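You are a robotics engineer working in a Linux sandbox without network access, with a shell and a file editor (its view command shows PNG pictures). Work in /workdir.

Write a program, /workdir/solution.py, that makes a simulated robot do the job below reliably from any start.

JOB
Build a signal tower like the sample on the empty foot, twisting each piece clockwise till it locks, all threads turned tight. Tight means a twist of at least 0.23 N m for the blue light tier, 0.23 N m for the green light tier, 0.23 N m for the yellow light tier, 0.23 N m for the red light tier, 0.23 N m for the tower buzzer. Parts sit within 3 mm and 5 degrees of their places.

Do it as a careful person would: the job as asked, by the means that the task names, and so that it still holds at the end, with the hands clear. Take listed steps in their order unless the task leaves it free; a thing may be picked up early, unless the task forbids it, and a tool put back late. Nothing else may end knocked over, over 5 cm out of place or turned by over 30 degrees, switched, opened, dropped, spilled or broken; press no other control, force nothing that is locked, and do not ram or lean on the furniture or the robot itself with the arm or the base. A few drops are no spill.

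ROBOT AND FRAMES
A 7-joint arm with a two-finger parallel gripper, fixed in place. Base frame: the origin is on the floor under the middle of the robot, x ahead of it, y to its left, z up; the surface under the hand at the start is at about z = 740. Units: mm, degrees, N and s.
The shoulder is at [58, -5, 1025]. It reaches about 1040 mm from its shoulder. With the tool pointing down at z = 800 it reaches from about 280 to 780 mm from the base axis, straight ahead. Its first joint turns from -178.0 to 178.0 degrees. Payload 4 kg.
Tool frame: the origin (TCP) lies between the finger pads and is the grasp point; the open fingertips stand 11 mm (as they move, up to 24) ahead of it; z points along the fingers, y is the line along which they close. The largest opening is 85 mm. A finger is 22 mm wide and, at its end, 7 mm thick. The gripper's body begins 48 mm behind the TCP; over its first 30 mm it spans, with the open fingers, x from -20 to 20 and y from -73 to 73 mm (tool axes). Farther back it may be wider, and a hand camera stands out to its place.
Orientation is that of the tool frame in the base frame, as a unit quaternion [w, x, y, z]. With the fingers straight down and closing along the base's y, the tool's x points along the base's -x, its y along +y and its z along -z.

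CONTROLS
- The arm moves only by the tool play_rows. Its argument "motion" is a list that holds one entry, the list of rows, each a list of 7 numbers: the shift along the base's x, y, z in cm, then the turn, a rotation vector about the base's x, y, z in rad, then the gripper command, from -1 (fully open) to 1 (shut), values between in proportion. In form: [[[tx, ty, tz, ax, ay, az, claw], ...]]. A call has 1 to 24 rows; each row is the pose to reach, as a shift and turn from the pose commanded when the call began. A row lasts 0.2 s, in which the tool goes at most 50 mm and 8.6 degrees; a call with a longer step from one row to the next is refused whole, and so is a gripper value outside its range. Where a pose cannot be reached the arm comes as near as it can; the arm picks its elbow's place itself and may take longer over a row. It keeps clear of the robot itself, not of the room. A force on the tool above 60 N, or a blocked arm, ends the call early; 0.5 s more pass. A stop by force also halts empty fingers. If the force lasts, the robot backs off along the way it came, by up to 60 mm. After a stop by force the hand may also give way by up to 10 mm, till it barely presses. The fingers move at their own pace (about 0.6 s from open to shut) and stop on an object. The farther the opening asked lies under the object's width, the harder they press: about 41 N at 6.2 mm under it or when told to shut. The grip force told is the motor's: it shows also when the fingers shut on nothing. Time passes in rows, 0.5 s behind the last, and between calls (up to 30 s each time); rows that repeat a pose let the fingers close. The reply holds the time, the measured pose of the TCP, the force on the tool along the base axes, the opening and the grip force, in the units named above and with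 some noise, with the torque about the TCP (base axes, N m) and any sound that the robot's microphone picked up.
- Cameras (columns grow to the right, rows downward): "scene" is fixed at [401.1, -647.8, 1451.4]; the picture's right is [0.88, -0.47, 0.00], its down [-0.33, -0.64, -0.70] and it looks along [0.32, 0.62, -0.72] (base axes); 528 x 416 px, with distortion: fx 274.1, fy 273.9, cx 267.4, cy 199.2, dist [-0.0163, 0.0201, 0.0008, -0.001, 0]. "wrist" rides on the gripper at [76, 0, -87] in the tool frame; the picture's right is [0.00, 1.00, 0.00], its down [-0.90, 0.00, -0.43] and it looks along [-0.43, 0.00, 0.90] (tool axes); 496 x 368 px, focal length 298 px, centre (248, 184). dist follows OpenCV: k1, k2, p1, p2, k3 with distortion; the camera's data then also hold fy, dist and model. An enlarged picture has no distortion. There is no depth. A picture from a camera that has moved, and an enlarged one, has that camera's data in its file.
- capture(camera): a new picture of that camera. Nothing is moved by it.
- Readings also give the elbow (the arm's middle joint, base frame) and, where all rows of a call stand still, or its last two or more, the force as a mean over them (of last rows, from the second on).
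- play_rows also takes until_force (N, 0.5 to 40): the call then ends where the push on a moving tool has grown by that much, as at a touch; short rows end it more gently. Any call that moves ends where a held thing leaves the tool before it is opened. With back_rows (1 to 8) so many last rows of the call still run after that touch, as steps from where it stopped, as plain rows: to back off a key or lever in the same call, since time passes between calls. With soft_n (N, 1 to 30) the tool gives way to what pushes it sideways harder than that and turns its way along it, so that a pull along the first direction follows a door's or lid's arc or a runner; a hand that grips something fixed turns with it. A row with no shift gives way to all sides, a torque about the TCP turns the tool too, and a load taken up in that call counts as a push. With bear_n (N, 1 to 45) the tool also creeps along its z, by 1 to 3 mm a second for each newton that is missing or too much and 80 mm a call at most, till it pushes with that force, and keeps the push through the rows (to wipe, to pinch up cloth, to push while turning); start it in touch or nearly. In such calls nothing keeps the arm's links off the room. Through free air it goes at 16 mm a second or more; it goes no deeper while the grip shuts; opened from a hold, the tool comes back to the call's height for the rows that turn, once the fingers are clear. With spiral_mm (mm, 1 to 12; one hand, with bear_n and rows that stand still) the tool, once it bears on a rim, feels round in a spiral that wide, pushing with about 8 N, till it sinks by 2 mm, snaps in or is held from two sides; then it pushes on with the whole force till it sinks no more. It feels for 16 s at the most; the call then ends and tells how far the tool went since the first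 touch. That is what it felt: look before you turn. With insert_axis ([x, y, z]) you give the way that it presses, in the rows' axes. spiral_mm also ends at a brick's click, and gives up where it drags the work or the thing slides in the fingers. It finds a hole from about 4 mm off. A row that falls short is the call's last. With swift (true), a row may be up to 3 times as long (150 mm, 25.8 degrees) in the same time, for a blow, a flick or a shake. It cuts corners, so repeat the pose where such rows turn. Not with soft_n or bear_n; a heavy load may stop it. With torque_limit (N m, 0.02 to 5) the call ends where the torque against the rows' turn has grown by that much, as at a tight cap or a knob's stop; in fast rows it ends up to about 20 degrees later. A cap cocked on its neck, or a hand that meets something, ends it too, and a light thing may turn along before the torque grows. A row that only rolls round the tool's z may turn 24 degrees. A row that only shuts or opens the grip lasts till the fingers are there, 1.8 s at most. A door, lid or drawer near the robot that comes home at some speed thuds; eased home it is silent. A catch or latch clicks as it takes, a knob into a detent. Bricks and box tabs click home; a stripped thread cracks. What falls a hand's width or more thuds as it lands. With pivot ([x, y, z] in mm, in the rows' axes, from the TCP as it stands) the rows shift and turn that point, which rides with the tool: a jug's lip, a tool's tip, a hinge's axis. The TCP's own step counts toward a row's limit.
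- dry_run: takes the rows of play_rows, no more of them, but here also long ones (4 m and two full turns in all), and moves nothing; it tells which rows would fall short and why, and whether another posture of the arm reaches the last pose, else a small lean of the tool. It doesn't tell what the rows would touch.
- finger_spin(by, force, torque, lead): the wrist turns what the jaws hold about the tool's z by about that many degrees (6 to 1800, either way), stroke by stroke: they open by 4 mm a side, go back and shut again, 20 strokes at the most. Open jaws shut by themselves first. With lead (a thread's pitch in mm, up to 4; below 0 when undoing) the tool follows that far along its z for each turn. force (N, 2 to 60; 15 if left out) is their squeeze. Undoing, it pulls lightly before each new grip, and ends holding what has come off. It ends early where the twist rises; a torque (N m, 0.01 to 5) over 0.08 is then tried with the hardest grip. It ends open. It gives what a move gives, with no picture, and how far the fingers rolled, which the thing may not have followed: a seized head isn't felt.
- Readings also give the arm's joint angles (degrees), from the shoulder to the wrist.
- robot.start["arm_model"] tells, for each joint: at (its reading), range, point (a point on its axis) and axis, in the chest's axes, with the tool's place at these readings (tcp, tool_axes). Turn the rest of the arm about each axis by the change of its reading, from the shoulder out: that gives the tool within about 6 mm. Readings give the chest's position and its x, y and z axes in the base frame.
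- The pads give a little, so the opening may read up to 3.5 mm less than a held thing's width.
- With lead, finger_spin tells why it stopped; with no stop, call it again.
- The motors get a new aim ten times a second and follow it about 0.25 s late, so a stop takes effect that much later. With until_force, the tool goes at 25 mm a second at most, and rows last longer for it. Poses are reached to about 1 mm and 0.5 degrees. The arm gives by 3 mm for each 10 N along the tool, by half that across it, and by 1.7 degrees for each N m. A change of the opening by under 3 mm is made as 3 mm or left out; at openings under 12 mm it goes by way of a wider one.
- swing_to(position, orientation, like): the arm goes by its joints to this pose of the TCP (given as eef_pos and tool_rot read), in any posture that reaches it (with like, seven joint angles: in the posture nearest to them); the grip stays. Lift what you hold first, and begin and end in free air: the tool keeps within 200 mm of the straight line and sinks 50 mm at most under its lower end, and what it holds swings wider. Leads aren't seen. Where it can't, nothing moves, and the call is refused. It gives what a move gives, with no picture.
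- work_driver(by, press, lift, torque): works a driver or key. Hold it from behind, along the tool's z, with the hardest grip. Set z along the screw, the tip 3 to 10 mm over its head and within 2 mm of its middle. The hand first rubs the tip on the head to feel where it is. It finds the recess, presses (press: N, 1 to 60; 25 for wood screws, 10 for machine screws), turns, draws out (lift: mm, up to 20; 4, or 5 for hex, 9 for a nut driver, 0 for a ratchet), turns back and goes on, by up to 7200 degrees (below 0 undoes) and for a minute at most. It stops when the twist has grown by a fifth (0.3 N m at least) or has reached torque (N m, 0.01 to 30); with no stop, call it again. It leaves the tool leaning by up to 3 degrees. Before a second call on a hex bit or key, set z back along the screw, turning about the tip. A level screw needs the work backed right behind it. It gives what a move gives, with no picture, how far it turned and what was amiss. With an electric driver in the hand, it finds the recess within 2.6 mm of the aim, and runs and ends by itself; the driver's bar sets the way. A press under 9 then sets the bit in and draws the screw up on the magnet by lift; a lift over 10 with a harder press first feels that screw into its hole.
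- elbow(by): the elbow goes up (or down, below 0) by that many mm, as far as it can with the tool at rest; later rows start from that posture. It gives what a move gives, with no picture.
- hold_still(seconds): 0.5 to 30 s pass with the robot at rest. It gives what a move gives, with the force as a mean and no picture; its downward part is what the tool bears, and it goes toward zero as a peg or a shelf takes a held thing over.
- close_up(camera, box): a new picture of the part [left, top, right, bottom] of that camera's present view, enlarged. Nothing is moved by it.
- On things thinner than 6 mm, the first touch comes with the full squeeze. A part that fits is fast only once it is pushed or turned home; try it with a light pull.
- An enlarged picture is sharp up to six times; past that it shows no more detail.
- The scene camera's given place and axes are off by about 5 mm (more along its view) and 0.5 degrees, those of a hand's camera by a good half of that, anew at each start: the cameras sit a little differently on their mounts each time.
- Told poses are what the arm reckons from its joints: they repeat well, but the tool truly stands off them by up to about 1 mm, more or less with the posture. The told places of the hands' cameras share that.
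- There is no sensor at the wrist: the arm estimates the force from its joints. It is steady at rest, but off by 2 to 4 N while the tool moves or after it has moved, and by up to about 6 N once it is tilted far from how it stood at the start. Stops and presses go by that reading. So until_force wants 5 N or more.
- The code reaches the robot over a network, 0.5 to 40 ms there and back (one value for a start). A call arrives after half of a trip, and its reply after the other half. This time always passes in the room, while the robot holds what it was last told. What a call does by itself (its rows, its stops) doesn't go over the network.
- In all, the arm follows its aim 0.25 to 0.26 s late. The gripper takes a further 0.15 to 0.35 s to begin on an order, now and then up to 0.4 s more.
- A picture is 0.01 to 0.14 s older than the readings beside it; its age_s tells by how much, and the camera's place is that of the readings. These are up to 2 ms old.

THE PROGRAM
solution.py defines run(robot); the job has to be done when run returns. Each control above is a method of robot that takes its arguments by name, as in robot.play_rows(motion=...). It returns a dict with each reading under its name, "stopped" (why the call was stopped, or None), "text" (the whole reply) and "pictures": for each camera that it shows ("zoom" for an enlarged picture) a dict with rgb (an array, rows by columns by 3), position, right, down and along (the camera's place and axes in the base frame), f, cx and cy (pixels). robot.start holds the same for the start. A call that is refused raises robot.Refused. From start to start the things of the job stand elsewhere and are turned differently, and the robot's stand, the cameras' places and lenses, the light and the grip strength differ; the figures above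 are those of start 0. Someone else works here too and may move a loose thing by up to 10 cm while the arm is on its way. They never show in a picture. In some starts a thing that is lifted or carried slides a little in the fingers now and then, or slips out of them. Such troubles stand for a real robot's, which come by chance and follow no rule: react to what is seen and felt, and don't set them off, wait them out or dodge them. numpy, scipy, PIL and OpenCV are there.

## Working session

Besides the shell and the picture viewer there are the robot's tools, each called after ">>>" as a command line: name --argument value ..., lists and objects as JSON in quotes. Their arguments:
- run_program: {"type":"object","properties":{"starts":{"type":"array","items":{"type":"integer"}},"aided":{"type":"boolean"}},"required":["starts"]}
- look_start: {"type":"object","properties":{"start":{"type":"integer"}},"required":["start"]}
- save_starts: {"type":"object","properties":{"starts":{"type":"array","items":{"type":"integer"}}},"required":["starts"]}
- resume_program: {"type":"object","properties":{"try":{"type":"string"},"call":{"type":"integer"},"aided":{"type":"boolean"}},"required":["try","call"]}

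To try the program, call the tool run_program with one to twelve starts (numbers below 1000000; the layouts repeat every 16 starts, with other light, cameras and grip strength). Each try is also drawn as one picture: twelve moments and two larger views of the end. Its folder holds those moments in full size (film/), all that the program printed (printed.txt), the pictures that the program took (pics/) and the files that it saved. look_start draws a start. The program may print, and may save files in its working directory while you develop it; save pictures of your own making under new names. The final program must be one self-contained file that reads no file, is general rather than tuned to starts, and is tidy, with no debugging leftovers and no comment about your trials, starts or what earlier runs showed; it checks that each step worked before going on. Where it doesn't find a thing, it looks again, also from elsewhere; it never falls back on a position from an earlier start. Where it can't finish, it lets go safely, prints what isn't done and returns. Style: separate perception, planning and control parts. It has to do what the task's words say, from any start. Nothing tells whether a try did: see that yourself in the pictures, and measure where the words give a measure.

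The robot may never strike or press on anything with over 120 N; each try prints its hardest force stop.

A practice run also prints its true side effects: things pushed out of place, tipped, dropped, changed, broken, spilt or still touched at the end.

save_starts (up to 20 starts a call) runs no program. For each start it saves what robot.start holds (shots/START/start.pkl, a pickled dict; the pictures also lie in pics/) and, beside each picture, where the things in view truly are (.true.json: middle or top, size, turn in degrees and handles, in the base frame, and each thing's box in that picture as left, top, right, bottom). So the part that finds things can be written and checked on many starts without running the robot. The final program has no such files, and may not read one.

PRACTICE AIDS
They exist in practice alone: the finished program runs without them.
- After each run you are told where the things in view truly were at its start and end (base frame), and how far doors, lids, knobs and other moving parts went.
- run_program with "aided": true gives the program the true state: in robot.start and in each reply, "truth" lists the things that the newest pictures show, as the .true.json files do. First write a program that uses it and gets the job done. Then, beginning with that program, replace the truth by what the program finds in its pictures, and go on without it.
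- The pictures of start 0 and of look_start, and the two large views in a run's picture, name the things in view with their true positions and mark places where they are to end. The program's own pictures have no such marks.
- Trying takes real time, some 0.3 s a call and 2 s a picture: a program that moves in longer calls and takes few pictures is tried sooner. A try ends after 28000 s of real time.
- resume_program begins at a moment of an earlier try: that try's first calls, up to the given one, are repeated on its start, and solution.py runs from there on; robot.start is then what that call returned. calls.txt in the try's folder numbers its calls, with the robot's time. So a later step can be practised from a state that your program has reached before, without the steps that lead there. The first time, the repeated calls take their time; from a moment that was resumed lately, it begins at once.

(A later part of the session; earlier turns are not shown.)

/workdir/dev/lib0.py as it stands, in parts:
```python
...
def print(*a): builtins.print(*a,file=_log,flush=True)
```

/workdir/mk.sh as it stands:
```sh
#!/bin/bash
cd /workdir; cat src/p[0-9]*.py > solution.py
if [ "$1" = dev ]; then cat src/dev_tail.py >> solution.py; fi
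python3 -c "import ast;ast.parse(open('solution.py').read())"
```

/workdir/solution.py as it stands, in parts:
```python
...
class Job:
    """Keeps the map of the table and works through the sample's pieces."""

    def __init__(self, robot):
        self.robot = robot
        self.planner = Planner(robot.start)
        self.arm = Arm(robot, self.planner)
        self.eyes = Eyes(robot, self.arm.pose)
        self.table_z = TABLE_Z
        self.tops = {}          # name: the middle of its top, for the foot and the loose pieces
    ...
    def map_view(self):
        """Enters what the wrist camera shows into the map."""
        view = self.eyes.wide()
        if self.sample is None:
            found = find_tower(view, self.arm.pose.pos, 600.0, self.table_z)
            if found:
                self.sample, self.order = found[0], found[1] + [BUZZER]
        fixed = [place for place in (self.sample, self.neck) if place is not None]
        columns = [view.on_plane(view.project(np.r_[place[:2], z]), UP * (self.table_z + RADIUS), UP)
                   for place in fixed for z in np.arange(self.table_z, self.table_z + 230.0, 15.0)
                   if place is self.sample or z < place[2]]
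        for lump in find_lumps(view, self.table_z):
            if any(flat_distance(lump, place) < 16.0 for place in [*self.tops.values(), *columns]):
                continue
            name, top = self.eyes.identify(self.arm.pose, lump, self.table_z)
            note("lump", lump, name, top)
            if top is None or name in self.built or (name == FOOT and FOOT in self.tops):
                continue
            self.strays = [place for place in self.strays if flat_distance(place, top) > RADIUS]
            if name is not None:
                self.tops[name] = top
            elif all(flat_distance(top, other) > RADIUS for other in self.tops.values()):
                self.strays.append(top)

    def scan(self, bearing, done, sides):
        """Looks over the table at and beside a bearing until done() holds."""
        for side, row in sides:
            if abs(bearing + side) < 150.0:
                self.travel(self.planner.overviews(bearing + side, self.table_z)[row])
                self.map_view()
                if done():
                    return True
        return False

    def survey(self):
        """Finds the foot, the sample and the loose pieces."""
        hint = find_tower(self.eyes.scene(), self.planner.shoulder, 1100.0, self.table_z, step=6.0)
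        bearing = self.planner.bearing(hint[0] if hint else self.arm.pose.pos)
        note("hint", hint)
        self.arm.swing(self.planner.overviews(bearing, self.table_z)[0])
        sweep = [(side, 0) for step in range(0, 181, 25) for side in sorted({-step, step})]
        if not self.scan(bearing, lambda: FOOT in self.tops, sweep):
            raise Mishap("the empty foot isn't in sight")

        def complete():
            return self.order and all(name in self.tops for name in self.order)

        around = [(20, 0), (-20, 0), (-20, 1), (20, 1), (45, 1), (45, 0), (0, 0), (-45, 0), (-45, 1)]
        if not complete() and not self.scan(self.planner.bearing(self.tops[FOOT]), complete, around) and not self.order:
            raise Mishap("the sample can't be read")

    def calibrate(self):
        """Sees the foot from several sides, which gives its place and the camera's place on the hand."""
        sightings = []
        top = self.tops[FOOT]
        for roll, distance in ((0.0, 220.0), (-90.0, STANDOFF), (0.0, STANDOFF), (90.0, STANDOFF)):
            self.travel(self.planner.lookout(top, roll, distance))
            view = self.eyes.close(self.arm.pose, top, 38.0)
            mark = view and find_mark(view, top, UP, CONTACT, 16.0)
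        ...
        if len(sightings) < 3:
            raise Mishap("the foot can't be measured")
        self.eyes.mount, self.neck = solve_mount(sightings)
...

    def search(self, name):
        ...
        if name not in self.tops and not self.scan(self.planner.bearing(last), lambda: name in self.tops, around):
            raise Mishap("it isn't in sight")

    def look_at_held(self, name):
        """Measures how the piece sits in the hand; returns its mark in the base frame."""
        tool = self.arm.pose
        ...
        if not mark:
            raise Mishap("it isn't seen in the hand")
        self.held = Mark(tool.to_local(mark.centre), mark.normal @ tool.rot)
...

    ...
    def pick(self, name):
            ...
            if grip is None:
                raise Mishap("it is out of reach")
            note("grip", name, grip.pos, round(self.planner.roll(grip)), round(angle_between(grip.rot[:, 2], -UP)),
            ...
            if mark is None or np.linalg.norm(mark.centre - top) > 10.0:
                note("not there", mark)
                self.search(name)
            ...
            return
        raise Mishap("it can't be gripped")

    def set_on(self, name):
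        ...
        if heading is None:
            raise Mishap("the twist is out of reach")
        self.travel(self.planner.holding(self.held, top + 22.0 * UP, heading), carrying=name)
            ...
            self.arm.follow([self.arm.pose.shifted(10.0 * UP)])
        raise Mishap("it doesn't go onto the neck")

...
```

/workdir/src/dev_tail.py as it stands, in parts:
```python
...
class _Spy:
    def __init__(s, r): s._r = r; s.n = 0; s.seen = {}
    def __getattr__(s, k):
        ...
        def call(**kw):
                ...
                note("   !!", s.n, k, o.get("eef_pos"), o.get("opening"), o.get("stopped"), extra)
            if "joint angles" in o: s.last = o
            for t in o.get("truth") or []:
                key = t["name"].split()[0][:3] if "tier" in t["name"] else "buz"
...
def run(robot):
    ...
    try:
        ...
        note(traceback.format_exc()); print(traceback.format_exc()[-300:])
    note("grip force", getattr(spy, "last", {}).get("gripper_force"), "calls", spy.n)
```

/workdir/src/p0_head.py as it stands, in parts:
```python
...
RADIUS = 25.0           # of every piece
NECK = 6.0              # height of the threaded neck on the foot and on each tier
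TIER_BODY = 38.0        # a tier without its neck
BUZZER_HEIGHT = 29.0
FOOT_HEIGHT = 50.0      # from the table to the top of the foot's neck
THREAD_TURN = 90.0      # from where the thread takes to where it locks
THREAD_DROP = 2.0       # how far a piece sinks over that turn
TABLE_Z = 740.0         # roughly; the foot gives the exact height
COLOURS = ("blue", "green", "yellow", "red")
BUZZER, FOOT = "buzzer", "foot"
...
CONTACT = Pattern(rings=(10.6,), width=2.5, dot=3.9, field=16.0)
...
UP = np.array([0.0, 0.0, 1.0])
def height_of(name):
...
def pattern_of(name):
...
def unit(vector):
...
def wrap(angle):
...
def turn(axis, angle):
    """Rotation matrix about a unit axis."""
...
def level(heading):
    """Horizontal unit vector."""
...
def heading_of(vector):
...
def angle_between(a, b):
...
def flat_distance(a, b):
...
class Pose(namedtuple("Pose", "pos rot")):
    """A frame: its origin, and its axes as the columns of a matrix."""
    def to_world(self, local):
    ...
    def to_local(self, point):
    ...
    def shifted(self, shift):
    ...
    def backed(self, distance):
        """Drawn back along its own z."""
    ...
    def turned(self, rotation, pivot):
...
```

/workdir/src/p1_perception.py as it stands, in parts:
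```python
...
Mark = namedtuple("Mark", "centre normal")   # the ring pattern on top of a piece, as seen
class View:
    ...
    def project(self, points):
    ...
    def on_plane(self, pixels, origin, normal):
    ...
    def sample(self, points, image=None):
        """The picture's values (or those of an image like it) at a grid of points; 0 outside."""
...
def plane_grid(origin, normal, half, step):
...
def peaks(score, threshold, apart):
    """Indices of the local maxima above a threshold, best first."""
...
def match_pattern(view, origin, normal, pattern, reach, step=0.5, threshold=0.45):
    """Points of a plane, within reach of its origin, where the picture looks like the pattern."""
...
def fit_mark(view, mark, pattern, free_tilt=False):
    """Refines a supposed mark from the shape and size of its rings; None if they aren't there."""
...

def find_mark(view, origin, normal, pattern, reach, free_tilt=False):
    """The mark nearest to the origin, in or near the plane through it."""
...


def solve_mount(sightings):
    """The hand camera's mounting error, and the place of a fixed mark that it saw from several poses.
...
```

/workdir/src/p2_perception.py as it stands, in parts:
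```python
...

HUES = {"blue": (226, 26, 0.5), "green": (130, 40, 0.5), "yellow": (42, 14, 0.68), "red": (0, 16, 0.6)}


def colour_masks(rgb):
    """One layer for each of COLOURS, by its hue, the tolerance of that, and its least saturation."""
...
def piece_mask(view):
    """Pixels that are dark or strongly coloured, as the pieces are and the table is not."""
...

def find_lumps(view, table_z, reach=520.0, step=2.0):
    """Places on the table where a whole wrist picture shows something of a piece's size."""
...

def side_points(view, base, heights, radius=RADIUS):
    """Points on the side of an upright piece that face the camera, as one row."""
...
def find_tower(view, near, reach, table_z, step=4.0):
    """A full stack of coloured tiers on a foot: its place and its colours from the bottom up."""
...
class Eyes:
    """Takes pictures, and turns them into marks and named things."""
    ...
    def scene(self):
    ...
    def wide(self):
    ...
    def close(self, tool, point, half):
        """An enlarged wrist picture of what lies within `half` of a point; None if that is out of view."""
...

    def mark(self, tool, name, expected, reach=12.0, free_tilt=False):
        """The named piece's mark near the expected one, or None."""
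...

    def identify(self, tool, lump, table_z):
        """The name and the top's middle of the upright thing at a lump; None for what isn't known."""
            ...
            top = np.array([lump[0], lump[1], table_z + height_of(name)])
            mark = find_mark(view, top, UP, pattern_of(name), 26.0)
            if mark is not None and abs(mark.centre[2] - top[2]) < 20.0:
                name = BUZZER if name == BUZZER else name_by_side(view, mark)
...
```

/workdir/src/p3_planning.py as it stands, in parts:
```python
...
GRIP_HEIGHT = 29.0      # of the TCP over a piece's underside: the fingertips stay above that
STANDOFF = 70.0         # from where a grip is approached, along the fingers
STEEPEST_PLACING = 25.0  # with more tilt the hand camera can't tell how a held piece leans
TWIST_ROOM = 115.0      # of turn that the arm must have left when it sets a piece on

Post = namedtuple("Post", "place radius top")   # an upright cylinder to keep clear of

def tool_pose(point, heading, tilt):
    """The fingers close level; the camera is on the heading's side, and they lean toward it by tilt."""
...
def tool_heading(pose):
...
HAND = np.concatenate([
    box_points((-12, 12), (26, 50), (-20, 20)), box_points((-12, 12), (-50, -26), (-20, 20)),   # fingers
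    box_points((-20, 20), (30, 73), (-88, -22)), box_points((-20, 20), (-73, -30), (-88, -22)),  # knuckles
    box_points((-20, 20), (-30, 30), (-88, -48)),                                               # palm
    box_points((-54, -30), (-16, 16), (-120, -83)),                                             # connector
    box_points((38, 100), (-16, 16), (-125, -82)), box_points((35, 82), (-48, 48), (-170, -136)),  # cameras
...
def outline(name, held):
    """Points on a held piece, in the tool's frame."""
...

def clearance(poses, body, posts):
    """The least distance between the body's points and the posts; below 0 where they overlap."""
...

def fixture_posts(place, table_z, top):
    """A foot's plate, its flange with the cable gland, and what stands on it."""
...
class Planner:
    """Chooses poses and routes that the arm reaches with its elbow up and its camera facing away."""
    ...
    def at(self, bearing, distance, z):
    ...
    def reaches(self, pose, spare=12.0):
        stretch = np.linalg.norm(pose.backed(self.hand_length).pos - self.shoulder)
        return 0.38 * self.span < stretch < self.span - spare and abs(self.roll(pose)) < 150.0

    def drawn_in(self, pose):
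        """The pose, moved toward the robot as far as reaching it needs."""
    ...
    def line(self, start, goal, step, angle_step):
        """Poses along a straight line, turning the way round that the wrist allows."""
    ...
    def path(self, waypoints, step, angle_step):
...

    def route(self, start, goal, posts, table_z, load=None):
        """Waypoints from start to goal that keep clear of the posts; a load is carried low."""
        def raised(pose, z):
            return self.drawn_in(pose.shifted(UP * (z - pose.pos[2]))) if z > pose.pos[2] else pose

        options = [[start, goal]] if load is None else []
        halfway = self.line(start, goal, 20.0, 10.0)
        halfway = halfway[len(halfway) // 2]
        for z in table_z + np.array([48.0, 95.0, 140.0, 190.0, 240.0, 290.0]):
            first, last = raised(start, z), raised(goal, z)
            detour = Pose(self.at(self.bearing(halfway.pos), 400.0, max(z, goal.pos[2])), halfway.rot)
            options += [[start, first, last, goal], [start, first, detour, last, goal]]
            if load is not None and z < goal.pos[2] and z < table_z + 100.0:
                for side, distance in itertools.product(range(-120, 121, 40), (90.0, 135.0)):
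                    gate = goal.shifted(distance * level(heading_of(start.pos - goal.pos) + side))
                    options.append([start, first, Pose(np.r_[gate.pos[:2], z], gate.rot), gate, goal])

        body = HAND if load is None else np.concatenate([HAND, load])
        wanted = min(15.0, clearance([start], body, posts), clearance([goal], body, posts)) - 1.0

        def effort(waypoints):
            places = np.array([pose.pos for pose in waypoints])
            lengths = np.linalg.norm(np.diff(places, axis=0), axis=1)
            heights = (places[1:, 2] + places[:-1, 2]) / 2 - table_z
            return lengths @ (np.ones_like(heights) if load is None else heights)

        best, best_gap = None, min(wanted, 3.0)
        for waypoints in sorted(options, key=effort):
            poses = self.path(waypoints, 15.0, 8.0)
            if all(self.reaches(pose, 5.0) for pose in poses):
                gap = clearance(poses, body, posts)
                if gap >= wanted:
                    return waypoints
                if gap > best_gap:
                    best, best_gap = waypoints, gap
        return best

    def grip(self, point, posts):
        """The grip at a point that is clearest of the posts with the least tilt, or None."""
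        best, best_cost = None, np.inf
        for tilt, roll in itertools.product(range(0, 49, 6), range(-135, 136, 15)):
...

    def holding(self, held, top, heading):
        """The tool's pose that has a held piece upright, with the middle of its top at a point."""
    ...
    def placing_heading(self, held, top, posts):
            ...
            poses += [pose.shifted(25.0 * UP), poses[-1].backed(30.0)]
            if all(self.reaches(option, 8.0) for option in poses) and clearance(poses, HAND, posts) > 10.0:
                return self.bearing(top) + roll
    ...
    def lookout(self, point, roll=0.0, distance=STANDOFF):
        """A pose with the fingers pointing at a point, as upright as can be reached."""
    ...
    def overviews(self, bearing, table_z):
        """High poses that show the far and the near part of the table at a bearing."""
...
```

View /workdir/pics/m.png

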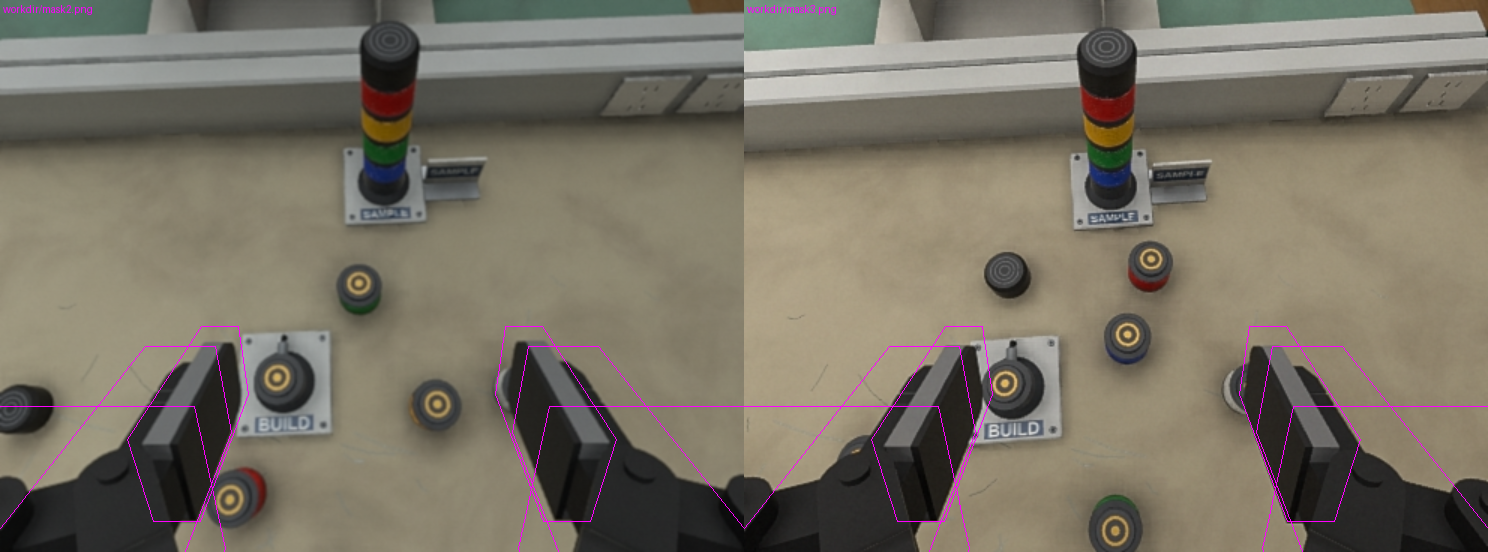

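```bash
cd /workdir && python3 - <<'E'
s=open('src/p1_perception.py').read()
old=s[s.index('def find_mark('):s.index('def solve_mount(')]
new='''def find_mark(view, origin, normal, pattern, reach, free_tilt=False, rises=(0.0,)):
    """The mark nearest to the origin, in or near the planes that lie by the rises above it."""
    for middle in origin + np.outer(rises, normal):
        spots = match_pattern(view, middle, normal, pattern, reach, threshold=0.3)[:4]
        for spot in sorted(spots, key=lambda spot: np.linalg.norm(spot - middle)):
            mark = fit_mark(view, Mark(spot, normal), pattern, free_tilt)
            if mark is not None:
                return mark
    return None


'''
s=s.replace(old,new); open('src/p1_perception.py','w').write(s)

s=open('src/p2_perception.py').read()
old=s[s.index('def find_lumps('):s.index('def side_points(')]
new='''def find_lumps(view, tool, table_z, reach=520.0, step=2.0):
    """Places on the table where a whole wrist picture shows something of a piece's size."""
    mask = piece_mask(view)
    for side in (-1.0, 1.0):
        finger = view.project(tool.to_world(FINGER_OUTLINE * [1.0, side, 1.0]))
        cv2.fillConvexPoly(mask, cv2.convexHull(finger.astype(np.int32)), 0)
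    grid = plane_grid(view.on_plane(view.middle, UP * (table_z + RADIUS), UP), UP, reach, step)
    flat = (view.sample(grid, mask.astype(np.float32)) > 0.5).astype(np.uint8)
    flat = cv2.morphologyEx(flat, cv2.MORPH_CLOSE, cv2.getStructuringElement(cv2.MORPH_ELLIPSE, (5, 5)))
    _, gaps, stats, _ = cv2.connectedComponentsWithStats(1 - flat, connectivity=4)
    flat[stats[gaps, cv2.CC_STAT_AREA] * step ** 2 < np.pi * RADIUS ** 2] = 1
    depth = cv2.GaussianBlur(cv2.distanceTransform(flat, cv2.DIST_L2, 5) * step, (0, 0), 1.5)
    return [grid[index] for index in peaks(depth, 14.0, int(50 / step)) if depth[index] < 42.0]


'''
s=s.replace(old,new)
s=s.replace('''"red": (0, 16, 0.6)}
''','''"red": (0, 16, 0.6)}
FINGER_OUTLINE = np.array([[12, 37, 16], [12, 46, 16], [-11, 37, 16], [-11, 37, -24], [14, 55, 4],
                           [14, 73, -30], [20, 73, -75], [-20, 32, -75]], float)   # open, in the tool's frame
''')
old=s[s.index('    def mark(self'):s.index('    def identify(')]
new='''    def mark(self, tool, name, expected, reach=12.0, rises=(0.0,)):
        """The named piece's mark near the expected one, or None."""
        view = self.close(tool, expected.centre, 22.0 + reach)
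        return view and find_mark(view, *expected, pattern_of(name), reach, True, rises)

'''
s=s.replace(old,new)
s=s.replace("mark = find_mark(view, top, UP, pattern_of(name), 26.0)","mark = find_mark(view, top, UP, pattern_of(name), 26.0)\n            mark = mark or find_mark(view, top, UP, pattern_of(name), 26.0, True, (4.0,))")
open('src/p2_perception.py','w').write(s)

s=open('src/p3_planning.py').read()
old=s[s.index('def clearance('):s.index('def fixture_posts(')]
new='''def gaps(poses, body, posts):
    """For each post, the least distance of the body's points from it; below 0 where they overlap."""
    points = np.concatenate([pose.to_world(body) for pose in poses])
    least = []
    for place, radius, top in posts:
        near = points[points[:, 2] < top + FAR]
        out, above = np.hypot(near[:, 0] - place[0], near[:, 1] - place[1]) - radius, near[:, 2] - top
        least.append(np.where((out > 0) & (above > 0), np.hypot(out, above), np.maximum(out, above)).min(initial=FAR))
    return np.array(least)


'''
s=s.replace(old,new)
s=s.replace('''TWIST_ROOM = 115.0      # of turn that the arm must have left when it sets a piece on
''','''TWIST_ROOM = 115.0      # of turn that the arm must have left when it sets a piece on
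CLEAR, FAR = 15.0, 50.0  # gaps: one that is enough, and one beyond which more doesn't count
''')
s=s.replace('''        stretch = np.linalg.norm(pose.backed(self.hand_length).pos - self.shoulder)
        return 0.38 * self.span < stretch < self.span - spare and abs(self.roll(pose)) < 150.0
''','''        stretch = np.linalg.norm(pose.backed(self.hand_length).pos - self.shoulder)
        return (0.38 * self.span < stretch < self.span - spare and abs(self.roll(pose)) < 150.0
                and flat_distance(pose.pos, self.shoulder) > 260.0)
''')
old=s[s.index('    def route('):s.index('    def holding(')]
new='''    def route(self, start, goal, posts, table_z, load=None):
        """Waypoints from start to goal that keep clear of the posts, or None.

        Between its ends the way stays above the loose pieces; a load is carried no higher than it must be.
        """
        def raised(pose, z):
            return self.drawn_in(pose.shifted(UP * (z - pose.pos[2]))) if z > pose.pos[2] else pose

        body = HAND if load is None else np.concatenate([HAND, load])
        lowest = table_z + TIER_BODY + NECK + CLEAR + start.pos[2] - start.to_world(body)[:, 2].min()
        halfway = self.line(start, goal, 20.0, 10.0)
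        halfway = halfway[len(halfway) // 2]
        options = []
        for z in lowest + np.arange(0.0, 251.0, 50.0):
            first, last = raised(start, z), raised(goal, z)
            bearing = (self.bearing(start.pos) + self.bearing(goal.pos)) / 2
            detour = Pose(self.at(bearing, 420.0, max(z, goal.pos[2])), halfway.rot)
            options += [[start, first, last, goal], [start, first, detour, last, goal]]
            if load is not None and z == lowest < goal.pos[2]:
                for side, distance in itertools.product(range(-120, 121, 40), (90.0, 135.0)):
                    gate = goal.shifted(distance * level(heading_of(start.pos - goal.pos) + side))
                    options.append([start, first, Pose(np.r_[gate.pos[:2], z], gate.rot), gate, goal])

        def effort(waypoints):
            places = np.array([pose.pos for pose in waypoints])
            lengths = np.linalg.norm(np.diff(places, axis=0), axis=1)
            heights = (places[1:, 2] + places[:-1, 2]) / 2 - table_z
            return lengths @ (np.ones_like(heights) if load is None else heights)

        at_ends = gaps([start, goal], body, posts)
        best, best_lack = None, CLEAR
        for waypoints in sorted(options, key=effort):
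            poses = self.path(waypoints, 15.0, 8.0)
            if all(self.reaches(pose, 5.0) for pose in poses):
                lack = np.max(np.minimum(at_ends, CLEAR) - gaps(poses, body, posts), initial=0.0)
                if lack < 1.0:
                    return waypoints
                if lack < best_lack:
                    best, best_lack = waypoints, lack
        return best

    def grip(self, point, posts, blocked=()):
        """The grip at a point that is clearest of the posts with the least tilt, or None.

        Headings that were found blocked are shunned.
        """
        best, best_cost = None, np.inf
        for tilt, roll in itertools.product(range(0, 49, 6), range(-135, 136, 15)):
            heading = self.bearing(point) + roll
            cost = 0.3 * tilt + 0.02 * abs(roll) + 8.0 * (tilt > STEEPEST_PLACING)
            cost += 20.0 * sum(abs(wrap(2.0 * (heading - other))) < 80.0 for other in blocked)
            pose = tool_pose(point, heading, tilt)
            poses = [pose, pose.backed(STANDOFF / 2), pose.backed(STANDOFF), pose.shifted(40.0 * UP)]
            if cost < best_cost and all(map(self.reaches, poses)):
                cost += 2.0 * np.maximum(CLEAR + 3.0 - gaps(poses, HAND, posts), 0.0).sum()
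                if cost < best_cost:
                    best, best_cost = pose, cost
        return best

    def free_places(self, foot, near, posts):
        """Places on the table between the robot and the foot: roomy ones first, then those near a point."""
        places = [self.at(self.bearing(foot) + side, distance, foot[2])
                  for side in range(-24, 25, 8) for distance in (440.0, 490.0, 540.0)]

        def cost(place):
            room = min(flat_distance(place, post.place) - post.radius for post in posts)
            return flat_distance(place, near) + 20.0 * max(0.0, 80.0 - room)

        return sorted(places, key=cost)

'''
s=s.replace(old,new)
s=s.replace("and clearance(poses, HAND, posts) > 10.0:","and np.all(gaps(poses, HAND, posts) > 10.0):")
open('src/p3_planning.py','w').write(s)
E
cat > src/p4_control.py <<'E'
# ======================================================================================
# Control
# ======================================================================================

WIDEST = 85.0
OPEN = 74.0             # round a piece
TOUCH_FORCE = 8.0       # N
STOP_RISE = 0.3         # N m: over the thread's own friction, shows its end stop
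TIGHT_TORQUE = 0.45     # N m: the 0.23 that is asked for, with room for the reading's error


class Mishap(Exception):
    """A step didn't work out."""


class Arm:
    """Moves the tool through poses. `pose` is where it is measured, `aim` where it is told to be."""

    def __init__(self, robot, planner):
        self.robot, self.planner = robot, planner
        self.claw = -1.0
        self._read(robot.start)
        self.aim = self.pose

    def _read(self, reply):
        w, x, y, z = reply["tool_rot"]
        self.pose = Pose(np.array(reply["eef_pos"], float), Rotation.from_quat([x, y, z, w]).as_matrix())
        self.opening = reply["opening"]
        self.torque = reply["moment"][2]
        self.force = np.array(reply["ft_force"])
        return reply["stopped"]

    def _play(self, poses, **options):
        """Plays the poses; returns why that ended early, or None."""
        for first in range(0, len(poses), 24):
            chunk = poses[first:first + 24]
            rows = [np.r_[(pose.pos - self.aim.pos) / 10.0, Rotation.from_matrix(pose.rot @ self.aim.rot.T).as_rotvec(),
                          self.claw].tolist() for pose in chunk]
            stopped = self._read(self.robot.play_rows(motion=[rows], **options))
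            self.aim = self.pose if stopped else chunk[-1]
            if stopped:
                return stopped
        return None

    def holds(self):
        return self.claw > 0.0 and self.opening > 10.0

    def follow(self, waypoints):
        """Through free air; slower with a piece in the hand."""
        self.aim = self.pose
        step = 20.0 if self.holds() else 40.0
        stopped = self._play(self.planner.path([self.pose, *waypoints], step, 7.0) + [waypoints[-1]])
        if stopped or np.linalg.norm(self.pose.pos - waypoints[-1].pos) > 6.0:
            raise Mishap(stopped or "the arm fell short")

    def feel(self, goal):
        """Goes slowly toward a pose; tells whether it touched something on the way."""
        self.aim = start = self.pose
        before = self.force
        stopped = self._play(self.planner.line(start, goal, 4.0, 2.0), until_force=TOUCH_FORCE)
        if stopped:
            way = unit(goal.pos - start.pos)
            self.aim = start.shifted(way * ((self.pose.pos - start.pos) @ way))
            note("   touch", np.linalg.norm(goal.pos - self.pose.pos).round(1), self.force - before)
        return bool(stopped)

    def fingers(self, opening):
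        self.claw = 1.0 - 2.0 * opening / WIDEST
        self._play([self.aim] * 4)

    def swing(self, goal):
        """By the joints, into the posture with the elbow up and the wrist mid-range."""
        x, y, z, w = Rotation.from_matrix(goal.rot).as_quat().tolist()
        like = [self.planner.bearing(goal.pos), 10.0, 0.0, 100.0, 0.0, 30.0, 0.0]
        stopped = self._read(self.robot.swing_to(position=goal.pos.tolist(), orientation=[w, x, y, z], like=like))
        self.aim = self.pose
        if stopped:
            raise Mishap(stopped)

    def steady_torque(self):
        """The torque about the vertical, as a mean at rest; above 0 it resists a clockwise turn."""
        readings = []
        for _ in range(3):
            self._read(self.robot.hold_still(seconds=0.5))
            readings.append(self.torque)
        note("   steady", readings)
        return float(np.mean(readings))

    def twist(self, pivot, sweep):
        """Turns the held piece clockwise, bearing lightly on it, until it meets its stop.

        The sweep goes in one move, the rest in small steps with the torque read at rest after each.
        It never turns back, which would loosen the thread. Returns the angle turned.
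        """
        start, torques = self.pose, []

        def pose_at(angle):
            sink = 1.5 + THREAD_DROP * min(angle / THREAD_TURN, 1.0)
            return start.turned(turn(UP, -angle), pivot).shifted(-sink * UP)

        stopped = self._play([pose_at(0.0)] * 2 + [pose_at(angle) for angle in np.arange(0.0, sweep, 5.0)])
        for angle in np.arange(sweep, TWIST_ROOM, 1.0):
            if stopped or self._play([pose_at(angle)] * 2):
                break
            torques.append(self.torque)
            rises = np.array(torques[-2:]) - np.median(torques[-8:-2] or torques[:1])
            if rises.min() > STOP_RISE or rises[-1] > 1.8 * STOP_RISE:
                break
        note("   steps", angle, torques)
        return angle


E
cat > src/p5_job.py <<'E'
# ======================================================================================
# The job
# ======================================================================================

ATTEMPTS = 7            # for each piece
SLIDES = (0.0, -4.0, 4.0, -8.0, -12.0, -17.0, -22.0)   # how far a piece may have slid in the fingers


def note(*words):
    pass


class Job:
    """Keeps the map of the table and works through the sample's pieces."""

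    def __init__(self, robot):
        self.troubles = (Mishap, robot.Refused)
        self.planner = Planner(robot.start)
        self.arm = Arm(robot, self.planner)
        self.eyes = Eyes(robot, self.arm.pose)
        self.table_z = TABLE_Z
        self.tops = {}          # name: the middle of its top, for the foot and the loose pieces
        self.strays = []        # places of things without a name
        self.sample = None      # the sample's place
        self.order = []         # the pieces that it is made of, from the bottom up
        self.built = []
        self.neck = None        # the middle of the top of the tower so far
        self.held = None        # the mark of the piece in the hand, in the tool's frame
        self.in_hand = None     # its name

    # ---- Getting about ----

    def posts(self, but=None):
        posts = [Post(top, RADIUS, top[2]) for name, top in self.tops.items() if name not in (but, FOOT)]
        posts += [Post(place, 32.0, self.table_z + 2 * RADIUS) for place in self.strays]
        if FOOT in self.tops:
            top = self.tops[FOOT] if self.neck is None else self.neck
            posts += fixture_posts(top, self.table_z, top[2])
        if self.sample is not None:
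            top = self.table_z + FOOT_HEIGHT + len(COLOURS) * TIER_BODY + BUZZER_HEIGHT
            posts += [Post(self.sample, 125.0, self.table_z + 45.0), Post(self.sample, RADIUS + 12.0, top)]
        return posts

    def travel(self, goal):
        load = outline(self.in_hand, self.held) if self.arm.holds() else None
        waypoints = self.planner.route(self.arm.pose, goal, self.posts(), self.table_z, load)
        if waypoints is None:
            raise Mishap("there is no clear way")
        self.arm.follow(waypoints[1:])

    # ---- Looking ----

    def map_view(self):
        """Enters what the wrist camera shows into the map."""
        view = self.eyes.wide()
        if self.sample is None:
            found = find_tower(view, self.arm.pose.pos, 600.0, self.table_z)
            if found:
                self.sample, self.order = found[0], found[1] + [BUZZER]
        fixed = [place for place in (self.sample, self.neck) if place is not None]
        columns = [view.on_plane(view.project(np.r_[place[:2], z]), UP * (self.table_z + RADIUS), UP)
                   for place in fixed for z in np.arange(self.table_z, self.table_z + 230.0, 15.0)
                   if place is self.sample or z < place[2]]
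        for lump in find_lumps(view, self.arm.pose, self.table_z):
            known = any(flat_distance(lump, place) < 16.0 for place in [*self.tops.values(), *columns])
            if known or flat_distance(lump, self.planner.shoulder) > 950.0:
                continue
            name, top = self.eyes.identify(self.arm.pose, lump, self.table_z)
            note("lump", lump, name, top)
            if top is None or name in self.built or (name == FOOT and FOOT in self.tops):
                continue
            self.strays = [place for place in self.strays if flat_distance(place, top) > RADIUS]
            if name is not None:
                self.tops[name] = top
            elif all(flat_distance(top, other) > RADIUS for other in self.tops.values()):
                self.strays.append(top)

    def scan(self, bearing, done, sides):
        """Looks over the table at and beside a bearing until done() holds."""
        for side, row in sides:
            if abs(bearing + side) < 135.0:
                self.travel(self.planner.overviews(bearing + side, self.table_z)[row])
                self.map_view()
                if done():
                    return True
        return False

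    def survey(self):
        """Finds the foot, the sample and the loose pieces."""
        hint = find_tower(self.eyes.scene(), self.planner.shoulder, 1100.0, self.table_z, step=6.0)
        bearing = self.planner.bearing(hint[0] if hint else self.arm.pose.pos)
        note("hint", hint)
        self.arm.swing(self.planner.overviews(bearing, self.table_z)[0])
        sweep = [(side, 0) for side in (0, 14, -14, -35, -60, -85, -48, 7, 35, 60, 85)]
        if not self.scan(bearing, lambda: FOOT in self.tops, sweep):
            raise Mishap("the empty foot isn't in sight")

        def complete():
            return self.order and all(name in self.tops for name in self.order)

        around = [(20, 0), (-20, 0), (-20, 1), (20, 1), (45, 1), (45, 0), (0, 0), (-45, 0), (-45, 1)]
        if not complete() and not self.scan(self.planner.bearing(self.tops[FOOT]), complete, around) and not self.order:
            raise Mishap("the sample can't be read")

    def calibrate(self):
        """Sees the foot from several sides, which gives its place and the camera's place on the hand."""
        sightings = []
        top = self.tops[FOOT]
        for roll, distance in ((0.0, 220.0), (-90.0, STANDOFF), (0.0, STANDOFF), (90.0, STANDOFF)):
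            self.travel(self.planner.lookout(top, roll, distance))
            view = self.eyes.close(self.arm.pose, top, 38.0)
            mark = view and find_mark(view, top, UP, CONTACT, 16.0)
            if mark:
                sightings.append((view.told, view.pose.to_local(mark.centre)))
        if len(sightings) < 3:
            raise Mishap("the foot can't be measured")
        self.eyes.mount, self.neck = solve_mount(sightings)
        self.tops[FOOT] = self.neck
        self.table_z = self.neck[2] - FOOT_HEIGHT
        for name, top in self.tops.items():
            top[2] = self.table_z + height_of(name)
        note("mount", self.eyes.mount[:3], np.degrees(self.eyes.mount[3:]), self.neck)

    def seat(self, name):
        """Where the middle of a piece's top is once it is locked on the tower."""
        return self.neck + UP * (height_of(name) - NECK)

    def look_at_seat(self, name):
        """The mark of a piece that is on the tower's neck, or None."""
        seat = self.seat(name)
        self.travel(self.planner.lookout(seat, 20.0, 60.0))
        mark = self.eyes.mark(self.arm.pose, name, Mark(seat, UP), rises=(0.0, 4.0, 8.0))
        return mark if mark and np.linalg.norm(mark.centre - seat) < 18.0 else None

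    def search(self, name, last):
        """Looks for a piece that isn't where it was last: round that place first, then all over."""
        if flat_distance(last, self.neck) < 60.0:
            mark = self.look_at_seat(name)
            if mark:
                self.tops[name] = mark.centre
                return
        self.travel(self.planner.lookout(np.r_[last[:2], self.table_z], 0.0, 300.0))
        self.map_view()
        around = [(0, 0), (22, 0), (22, 1), (-22, 1), (-22, 0), (-48, 0), (-48, 1), (0, 1), (48, 1), (48, 0)]
        if name not in self.tops and not self.scan(self.planner.bearing(last), lambda: name in self.tops, around):
            raise Mishap("it isn't in sight")

    def look_at_held(self):
        """Measures how the piece sits in the hand; returns its mark in the base frame."""
        tool = self.arm.pose
        expected = Mark(tool.to_world(self.held.centre), tool.rot @ self.held.normal)
        mark = self.arm.holds() and self.eyes.mark(tool, self.in_hand, expected, 16.0, SLIDES)
        if not mark:
            raise Mishap("it isn't seen in the hand")
        self.held = Mark(tool.to_local(mark.centre), mark.normal @ tool.rot)
        note("held", self.in_hand, mark.centre, np.degrees(mark.normal[:2]), "local", self.held.centre)
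        return mark

    # ---- Handling ----

    def sits_on_neck(self, name, mark):
        """Whether a piece is over the neck and level, somewhere between the thread's start and its end."""
        seat = self.seat(name)
        return (flat_distance(mark.centre, seat) < 2.5 and angle_between(mark.normal, UP) < 3.0
                and -2.0 < mark.centre[2] - seat[2] < THREAD_DROP + 1.5)

    def placing_heading(self, name, held):
        heading = self.planner.placing_heading(held, self.seat(name), self.posts(name))
        if heading is None:
            raise Mishap("the twist is out of reach")
        return heading

    def plan_grip(self, name, blocked):
        top = self.tops[name]
        point = top + UP * (GRIP_HEIGHT - height_of(name))
        if flat_distance(top, self.neck) < RADIUS:
            return tool_pose(point, self.placing_heading(name, Mark(UP * (point[2] - top[2]), -UP)), 0.0)
        grip = self.planner.grip(point, self.posts(name), blocked)
        if grip is None:
            raise Mishap("it is out of reach")
        return grip

    def pick(self, name):
        """Closes the fingers on a piece, wherever it stands; returns its mark."""
        blocked = []
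        for _ in range(ATTEMPTS):
            if name not in self.tops:
                self.search(name, self.arm.pose.pos)
            mark, grip = Mark(self.tops[name], UP), self.plan_grip(name, blocked)
            note("grip", name, grip.pos, round(self.planner.roll(grip)), round(angle_between(grip.rot[:, 2], -UP)),
                 gaps([grip], HAND, self.posts(name)).min().round())
            self.travel(grip.backed(STANDOFF))
            for back in (42.0, 0.0):
                seen = self.eyes.mark(self.arm.pose, name, mark, rises=(0.0, 5.0))
                if seen is None or np.linalg.norm(seen.centre - mark.centre) > 12.0:
                    note("not there", back, seen)
                    self.search(name, self.tops.pop(name))
                    break
                grip, mark = grip.shifted(seen.centre - mark.centre), seen
                self.tops[name] = mark.centre
                if back:
                    self.arm.follow([grip.backed(back)])
                elif self.arm.feel(grip):
                    note("blocked")
                    blocked.append(tool_heading(grip))
                    self.arm.follow([self.arm.pose.backed(45.0)])
                else:
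                    self.arm.fingers(0.0)
                    self.in_hand = name
                    self.held = Mark(self.arm.pose.to_local(mark.centre), mark.normal @ self.arm.pose.rot)
                    del self.tops[name]
                    return self.look_at_held()
        raise Mishap("it can't be gripped")

    def release(self):
        """Opens the fingers and draws them back."""
        self.arm.fingers(OPEN)
        self.in_hand = self.held = None
        self.arm.follow([self.planner.drawn_in(self.arm.pose.backed(45.0))])

    def put_down(self):
        """Stands the held piece on a free place of the table."""
        name = self.in_hand
        for place in self.planner.free_places(self.neck, self.arm.pose.pos, self.posts())[:4]:
            top = np.r_[place[:2], self.table_z + height_of(name)]
            pose = self.planner.holding(self.held, top, self.planner.bearing(top))
            note("put down", name, top)
            self.travel(pose.shifted(55.0 * UP))
            if self.arm.feel(pose.shifted(-8.0 * UP)) and self.arm.pose.pos[2] < pose.pos[2] + 20.0:
                self.tops[name] = top
                self.release()
                return
            self.strays.append(top)
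        raise Mishap("there is no place to put it down")

    def free_hand(self):
        """Ends any grip without dropping what the hand still holds."""
        if self.arm.holds():
            self.put_down()
        elif self.in_hand:
            self.release()

    def set_on(self, name):
        """Carries the held piece to the tower and lowers it until the thread takes; returns its mark."""
        top = self.seat(name) + THREAD_DROP * UP
        heading = self.placing_heading(name, self.held)
        self.travel(self.planner.holding(self.held, top + 24.0 * UP, heading))
        for offset in ((0, 0), (0, 0), (2, 0), (-2, 0), (0, 2), (0, -2)):
            above = top + np.r_[offset, 10.0]
            self.look_at_held()
            for _ in range(3):
                self.arm.follow([self.planner.holding(self.held, above, heading)])
                mark = self.look_at_held()
                if flat_distance(mark.centre, above) < 0.8 and angle_between(mark.normal, UP) < 1.0:
                    break
            self.arm.feel(self.arm.pose.shifted(UP * (top[2] - 5.0 - mark.centre[2])))
            mark = self.look_at_held()
            if self.sits_on_neck(name, mark):
                return mark
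            note("not on", mark.centre - top)
            self.arm.follow([self.arm.pose.shifted(10.0 * UP)])
        raise Mishap("it doesn't go onto the neck")

    def tighten(self, name, mark, sweep):
        """Twists the held piece home and lets go; tells whether it bore enough torque."""
        angle = self.arm.twist(mark.centre, sweep)
        loaded = self.arm.steady_torque()
        if not self.sits_on_neck(name, self.look_at_held()):
            back = [self.arm.pose.turned(turn(UP, part), mark.centre) for part in (angle / 2, angle)]
            self.arm.follow([*back, back[-1].shifted(15.0 * UP)])
            raise Mishap("the thread doesn't take")
        self.tops[name] = self.seat(name)
        self.arm.fingers(OPEN)
        torque = loaded - self.arm.steady_torque()
        note("twist", name, angle, round(torque, 2))
        self.release()
        return torque > TIGHT_TORQUE

    def try_to_fit(self, name):
        """One go at getting a piece onto the tower and tight, from wherever it is; tells whether it is."""
        self.free_hand()
        mark = self.pick(name)
        if self.sits_on_neck(name, mark):
            tight = self.tighten(name, mark, 0.0)
        elif angle_between(self.held.normal, -UP) > STEEPEST_PLACING + 4.0:
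            return False
        else:
            tight = self.tighten(name, self.set_on(name), THREAD_TURN - 8.0)
        mark = self.look_at_seat(name)
        note("placed", name, tight, mark and (mark.centre - self.seat(name), np.degrees(mark.normal[:2])))
        if not (tight and mark and self.sits_on_neck(name, mark) and mark.centre[2] < self.seat(name)[2] + 1.5):
            return False
        del self.tops[name]
        self.built.append(name)
        self.neck = mark.centre
        return True

    def fit(self, name):
        problem = "it doesn't lock"
        for _ in range(ATTEMPTS):
            try:
                if self.try_to_fit(name):
                    return
            except self.troubles as trouble:
                problem = trouble
                note("TROUBLE", name, trouble)
        raise Mishap(f"{name}: {problem}")

    def build(self):
        self.arm.fingers(OPEN)
        self.survey()
        note({k: v.round().tolist() for k, v in self.tops.items()}, self.strays, self.sample, self.order)
        self.calibrate()
        for name in self.order:
            self.fit(name)

    def withdraw(self):
        """Leaves the hand empty, and clear of the work."""
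        try:
            self.free_hand()
            self.travel(self.planner.overviews(self.planner.bearing(self.arm.pose.pos), self.table_z)[1])
        except self.troubles as trouble:
            print(f"The hand could not be drawn clear: {trouble}.")


def run(robot):
    job = Job(robot)
    try:
        job.build()
        print("The tower is built and tight:", ", ".join(job.built))
    except job.troubles as trouble:
        missing = [name for name in job.order if name not in job.built] or ["the whole tower"]
        print(f"Stopped ({trouble}). Not done: {', '.join(missing)}.")
    job.withdraw()
E
python3 - <<'E'
s=open('/workdir/src/dev_tail.py').read()
s=s.replace('''            if "joint angles" in o: s.last = o
''','''            if "joint angles" in o: s.grip = max(getattr(s, "grip", 0) if "grip" in s.__dict__ else 0, o["gripper_force"])
''').replace('''getattr(spy, "last", {}).get("gripper_force")''','spy.grip').replace("s.seen = {}","s.seen = {}; s.grip = 0")
open('/workdir/src/dev_tail.py','w').write(s)
E
./mk.sh dev
cat > dev/sum.sh <<'E'
#!/bin/bash
# summary of a run number
for d in $(ls -d /workdir/runs/$1_start* | sort -t t -k3 -n); do echo "== $(basename $d) $(grep -v '^$' $d/printed.txt | tail -1 | cut -c1-110) | $(tail -1 $d/log.txt) | $(grep '^twist' $d/log.txt | awk '{printf "%s/%s ",$3,$4}')"; grep -E "TROUBLE|!!|not there|not on|blocked|put down|Error|placed .* False" $d/log.txt | cut -c1-${2:-190}; done
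E
chmod +x dev/sum.sh
```

```text
(no output)
```

>>> run_program --starts '[1,2,3,4,5,9,10,11]' --aided true

```text
start 1: the program ran to its end; ended at 334 s after 299 calls; force stops 0; side effects: none; picture: runs/016_start1/film.png
truly, at the start (base frame, mm): blue light tier middle [64.0, -631.0, 762.0], turned 92.0 degrees; green light tier middle [167.0, -494.0, 762.0], turned 114.0 degrees; yellow light tier middle [322.0, -640.0, 762.0], turned -140.0 degrees; red light tier middle [221.0, -746.0, 762.0], turned 145.0 degrees; tower buzzer middle [503.0, -532.0, 754.0], turned -157.0 degrees
truly, at the end (base frame, mm): blue light tier middle [220.0, -598.0, 806.0], turned 56.0 degrees; green light tier middle [220.0, -598.0, 844.0], turned 82.0 degrees; yellow light tier middle [220.0, -598.0, 883.0], turned 132.0 degrees; red light tier middle [220.0, -598.0, 921.0], turned 172.0 degrees; tower buzzer middle [220.0, -598.0, 951.0], turned 143.0 degrees; white light tier middle [-30.0, -578.0, 762.0], turned 180.0 degrees
The tower is built and tight: blue, green, yellow, red, buzzer

start 2: the program ran to its end; ended at 286 s after 254 calls; force stops 0; side effects: none; picture: runs/016_start2/film.png
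truly, at the start (base frame, mm): blue light tier middle [437.0, 5.0, 762.0], turned -180.0 degrees; green light tier middle [745.0, -15.0, 762.0], turned -12.0 degrees; yellow light tier middle [616.0, -87.0, 762.0], turned -119.0 degrees; red light tier middle [540.0, 112.0, 762.0], turned 63.0 degrees; tower buzzer middle [632.0, 344.0, 754.0], turned -122.0 degrees
truly, at the end (base frame, mm): blue light tier middle [648.0, 70.0, 806.0], turned 145.0 degrees; green light tier middle [648.0, 70.0, 844.0], turned -21.0 degrees; yellow light tier middle [648.0, 70.0, 883.0], turned -123.0 degrees; red light tier middle [648.0, 70.0, 921.0], turned -112.0 degrees; tower buzzer middle [648.0, 70.0, 951.0], turned 179.0 degrees; white light tier middle [628.0, -180.0, 762.0], turned -90.0 degrees
The tower is built and tight: blue, green, yellow, red, buzzer

start 3: the program ran to its end; ended at 270 s after 229 calls; force stops 0; side effects: none; picture: runs/016_start3/film.png
truly, at the start (base frame, mm): blue light tier middle [690.0, -56.0, 762.0], turned 83.0 degrees; green light tier middle [511.0, -31.0, 762.0], turned 146.0 degrees; yellow light tier middle [584.0, 210.0, 762.0], turned -165.0 degrees; red light tier middle [773.0, -88.0, 762.0], turned 73.0 degrees; tower buzzer middle [776.0, 77.0, 754.0], turned 50.0 degrees
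truly, at the end (base frame, mm): blue light tier middle [648.0, 70.0, 806.0], turned 91.0 degrees; green light tier middle [648.0, 70.0, 844.0], turned 119.0 degrees; yellow light tier middle [648.0, 70.0, 883.0], turned 142.0 degrees; red light tier middle [648.0, 70.0, 921.0], turned 22.0 degrees; tower buzzer middle [648.0, 70.0, 951.0], turned 46.0 degrees; white light tier middle [628.0, -180.0, 762.0], turned -90.0 degrees
The tower is built and tight: blue, green, yellow, red, buzzer

start 4: the program ran to its end; ended at 310 s after 250 calls; force stops 0; side effects: none; picture: runs/016_start4/film.png
truly, at the start (base frame, mm): blue light tier middle [785.0, 34.0, 762.0], turned 157.0 degrees; green light tier middle [694.0, -182.0, 762.0], turned -52.0 degrees; yellow light tier middle [611.0, -128.0, 762.0], turned -81.0 degrees; red light tier middle [877.0, 160.0, 762.0], turned 47.0 degrees; tower buzzer middle [654.0, 285.0, 754.0], turned 40.0 degrees
truly, at the end (base frame, mm): blue light tier middle [648.0, -30.0, 806.0], turned 131.0 degrees; green light tier middle [648.0, -30.0, 844.0], turned -73.0 degrees; yellow light tier middle [648.0, -30.0, 883.0], turned 163.0 degrees; red light tier middle [648.0, -30.0, 921.0], turned -92.0 degrees; tower buzzer middle [648.0, -30.0, 951.0], turned -26.0 degrees; white light tier middle [628.0, -280.0, 762.0], turned -90.0 degrees
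The tower is built and tight: blue, green, yellow, red, buzzer

start 5: the program ran to its end; ended at 433 s after 369 calls; force stops 0; side effects: none; picture: runs/016_start5/film.png
truly, at the start (base frame, mm): blue light tier middle [684.0, -74.0, 762.0], turned -153.0 degrees; green light tier middle [772.0, 100.0, 762.0], turned 2.0 degrees; yellow light tier middle [487.0, 11.0, 762.0], turned -96.0 degrees; red light tier middle [597.0, 208.0, 762.0], turned -41.0 degrees; tower buzzer middle [570.0, 331.0, 754.0], turned 15.0 degrees
truly, at the end (base frame, mm): blue light tier middle [648.0, 70.0, 806.0], turned 154.0 degrees; green light tier middle [648.0, 70.0, 844.0], turned -30.0 degrees; yellow light tier middle [648.0, 70.0, 883.0], turned -127.0 degrees; red light tier middle [648.0, 70.0, 921.0], turned -45.0 degrees; tower buzzer middle [648.0, 70.0, 951.0], turned -41.0 degrees; white light tier middle [628.0, -180.0, 762.0], turned -90.0 degrees
The tower is built and tight: blue, green, yellow, red, buzzer

start 9: the program ran to its end; ended at 291 s after 264 calls; force stops 0; side effects: none; picture: runs/016_start9/film.png
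truly, at the start (base frame, mm): blue light tier middle [765.0, 23.0, 762.0], turned 109.0 degrees; green light tier middle [475.0, 302.0, 762.0], turned 95.0 degrees; yellow light tier middle [742.0, 242.0, 762.0], turned -22.0 degrees; red light tier middle [562.0, 300.0, 762.0], turned 103.0 degrees; tower buzzer middle [608.0, 404.0, 754.0], turned 9.0 degrees; white light tier middle [628.0, -80.0, 762.0], turned -90.0 degrees
truly, at the end (base frame, mm): blue light tier middle [648.0, 170.0, 806.0], turned 79.0 degrees; green light tier middle [648.0, 170.0, 844.0], turned 45.0 degrees; yellow light tier middle [648.0, 170.0, 883.0], turned -60.0 degrees; red light tier middle [648.0, 170.0, 921.0], turned 57.0 degrees; tower buzzer middle [648.0, 170.0, 951.0], turned -52.0 degrees; white light tier middle [628.0, -80.0, 762.0], turned -90.0 degrees
The tower is built and tight: blue, green, yellow, red, buzzer

start 10: the program ran to its end; ended at 255 s after 234 calls; force stops 0; side effects: none; picture: runs/016_start10/film.png
truly, at the start (base frame, mm): blue light tier middle [640.0, -107.0, 762.0], turned -71.0 degrees; green light tier middle [567.0, 177.0, 762.0], turned 167.0 degrees; yellow light tier middle [535.0, 4.0, 762.0], turned -43.0 degrees; red light tier middle [742.0, -86.0, 762.0], turned 113.0 degrees; tower buzzer middle [690.0, 137.0, 754.0], turned 40.0 degrees
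truly, at the end (base frame, mm): blue light tier middle [648.0, 20.0, 806.0], turned -169.0 degrees; green light tier middle [648.0, 20.0, 844.0], turned 114.0 degrees; yellow light tier middle [648.0, 20.0, 883.0], turned -77.0 degrees; red light tier middle [648.0, 20.0, 921.0], turned 87.0 degrees; tower buzzer middle [648.0, 20.0, 951.0], turned -49.0 degrees; white light tier middle [628.0, -230.0, 762.0], turned -90.0 degrees
The tower is built and tight: blue, green, yellow, red, buzzer

start 11: the program ran to its end; ended at 47 s after 41 calls; force stops 0; side effects: tw blue is still touched; picture: runs/016_start11/film.png
truly, at the start (base frame, mm): blue light tier middle [847.0, -90.0, 762.0], turned -114.0 degrees; green light tier middle [754.0, 121.0, 762.0], turned 107.0 degrees; yellow light tier middle [572.0, 39.0, 762.0], turned 19.0 degrees; red light tier middle [614.0, -274.0, 762.0], turned 25.0 degrees; tower buzzer middle [730.0, -49.0, 754.0], turned -175.0 degrees
truly, at the end (base frame, mm): blue light tier middle [847.0, -90.0, 762.0], turned -114.0 degrees; green light tier middle [754.0, 121.0, 762.0], turned 107.0 degrees; yellow light tier middle [572.0, 39.0, 762.0], turned 19.0 degrees; red light tier middle [614.0, -274.0, 762.0], turned 25.0 degrees; tower buzzer middle [730.0, -49.0, 754.0], turned -175.0 degrees; white light tier middle [628.0, -380.0, 762.0], turned -90.0 degrees
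Stopped (blue: there is no clear way). Not done: blue, green, yellow, red, buzzer.
The hand could not be drawn clear: there is no clear way.
```

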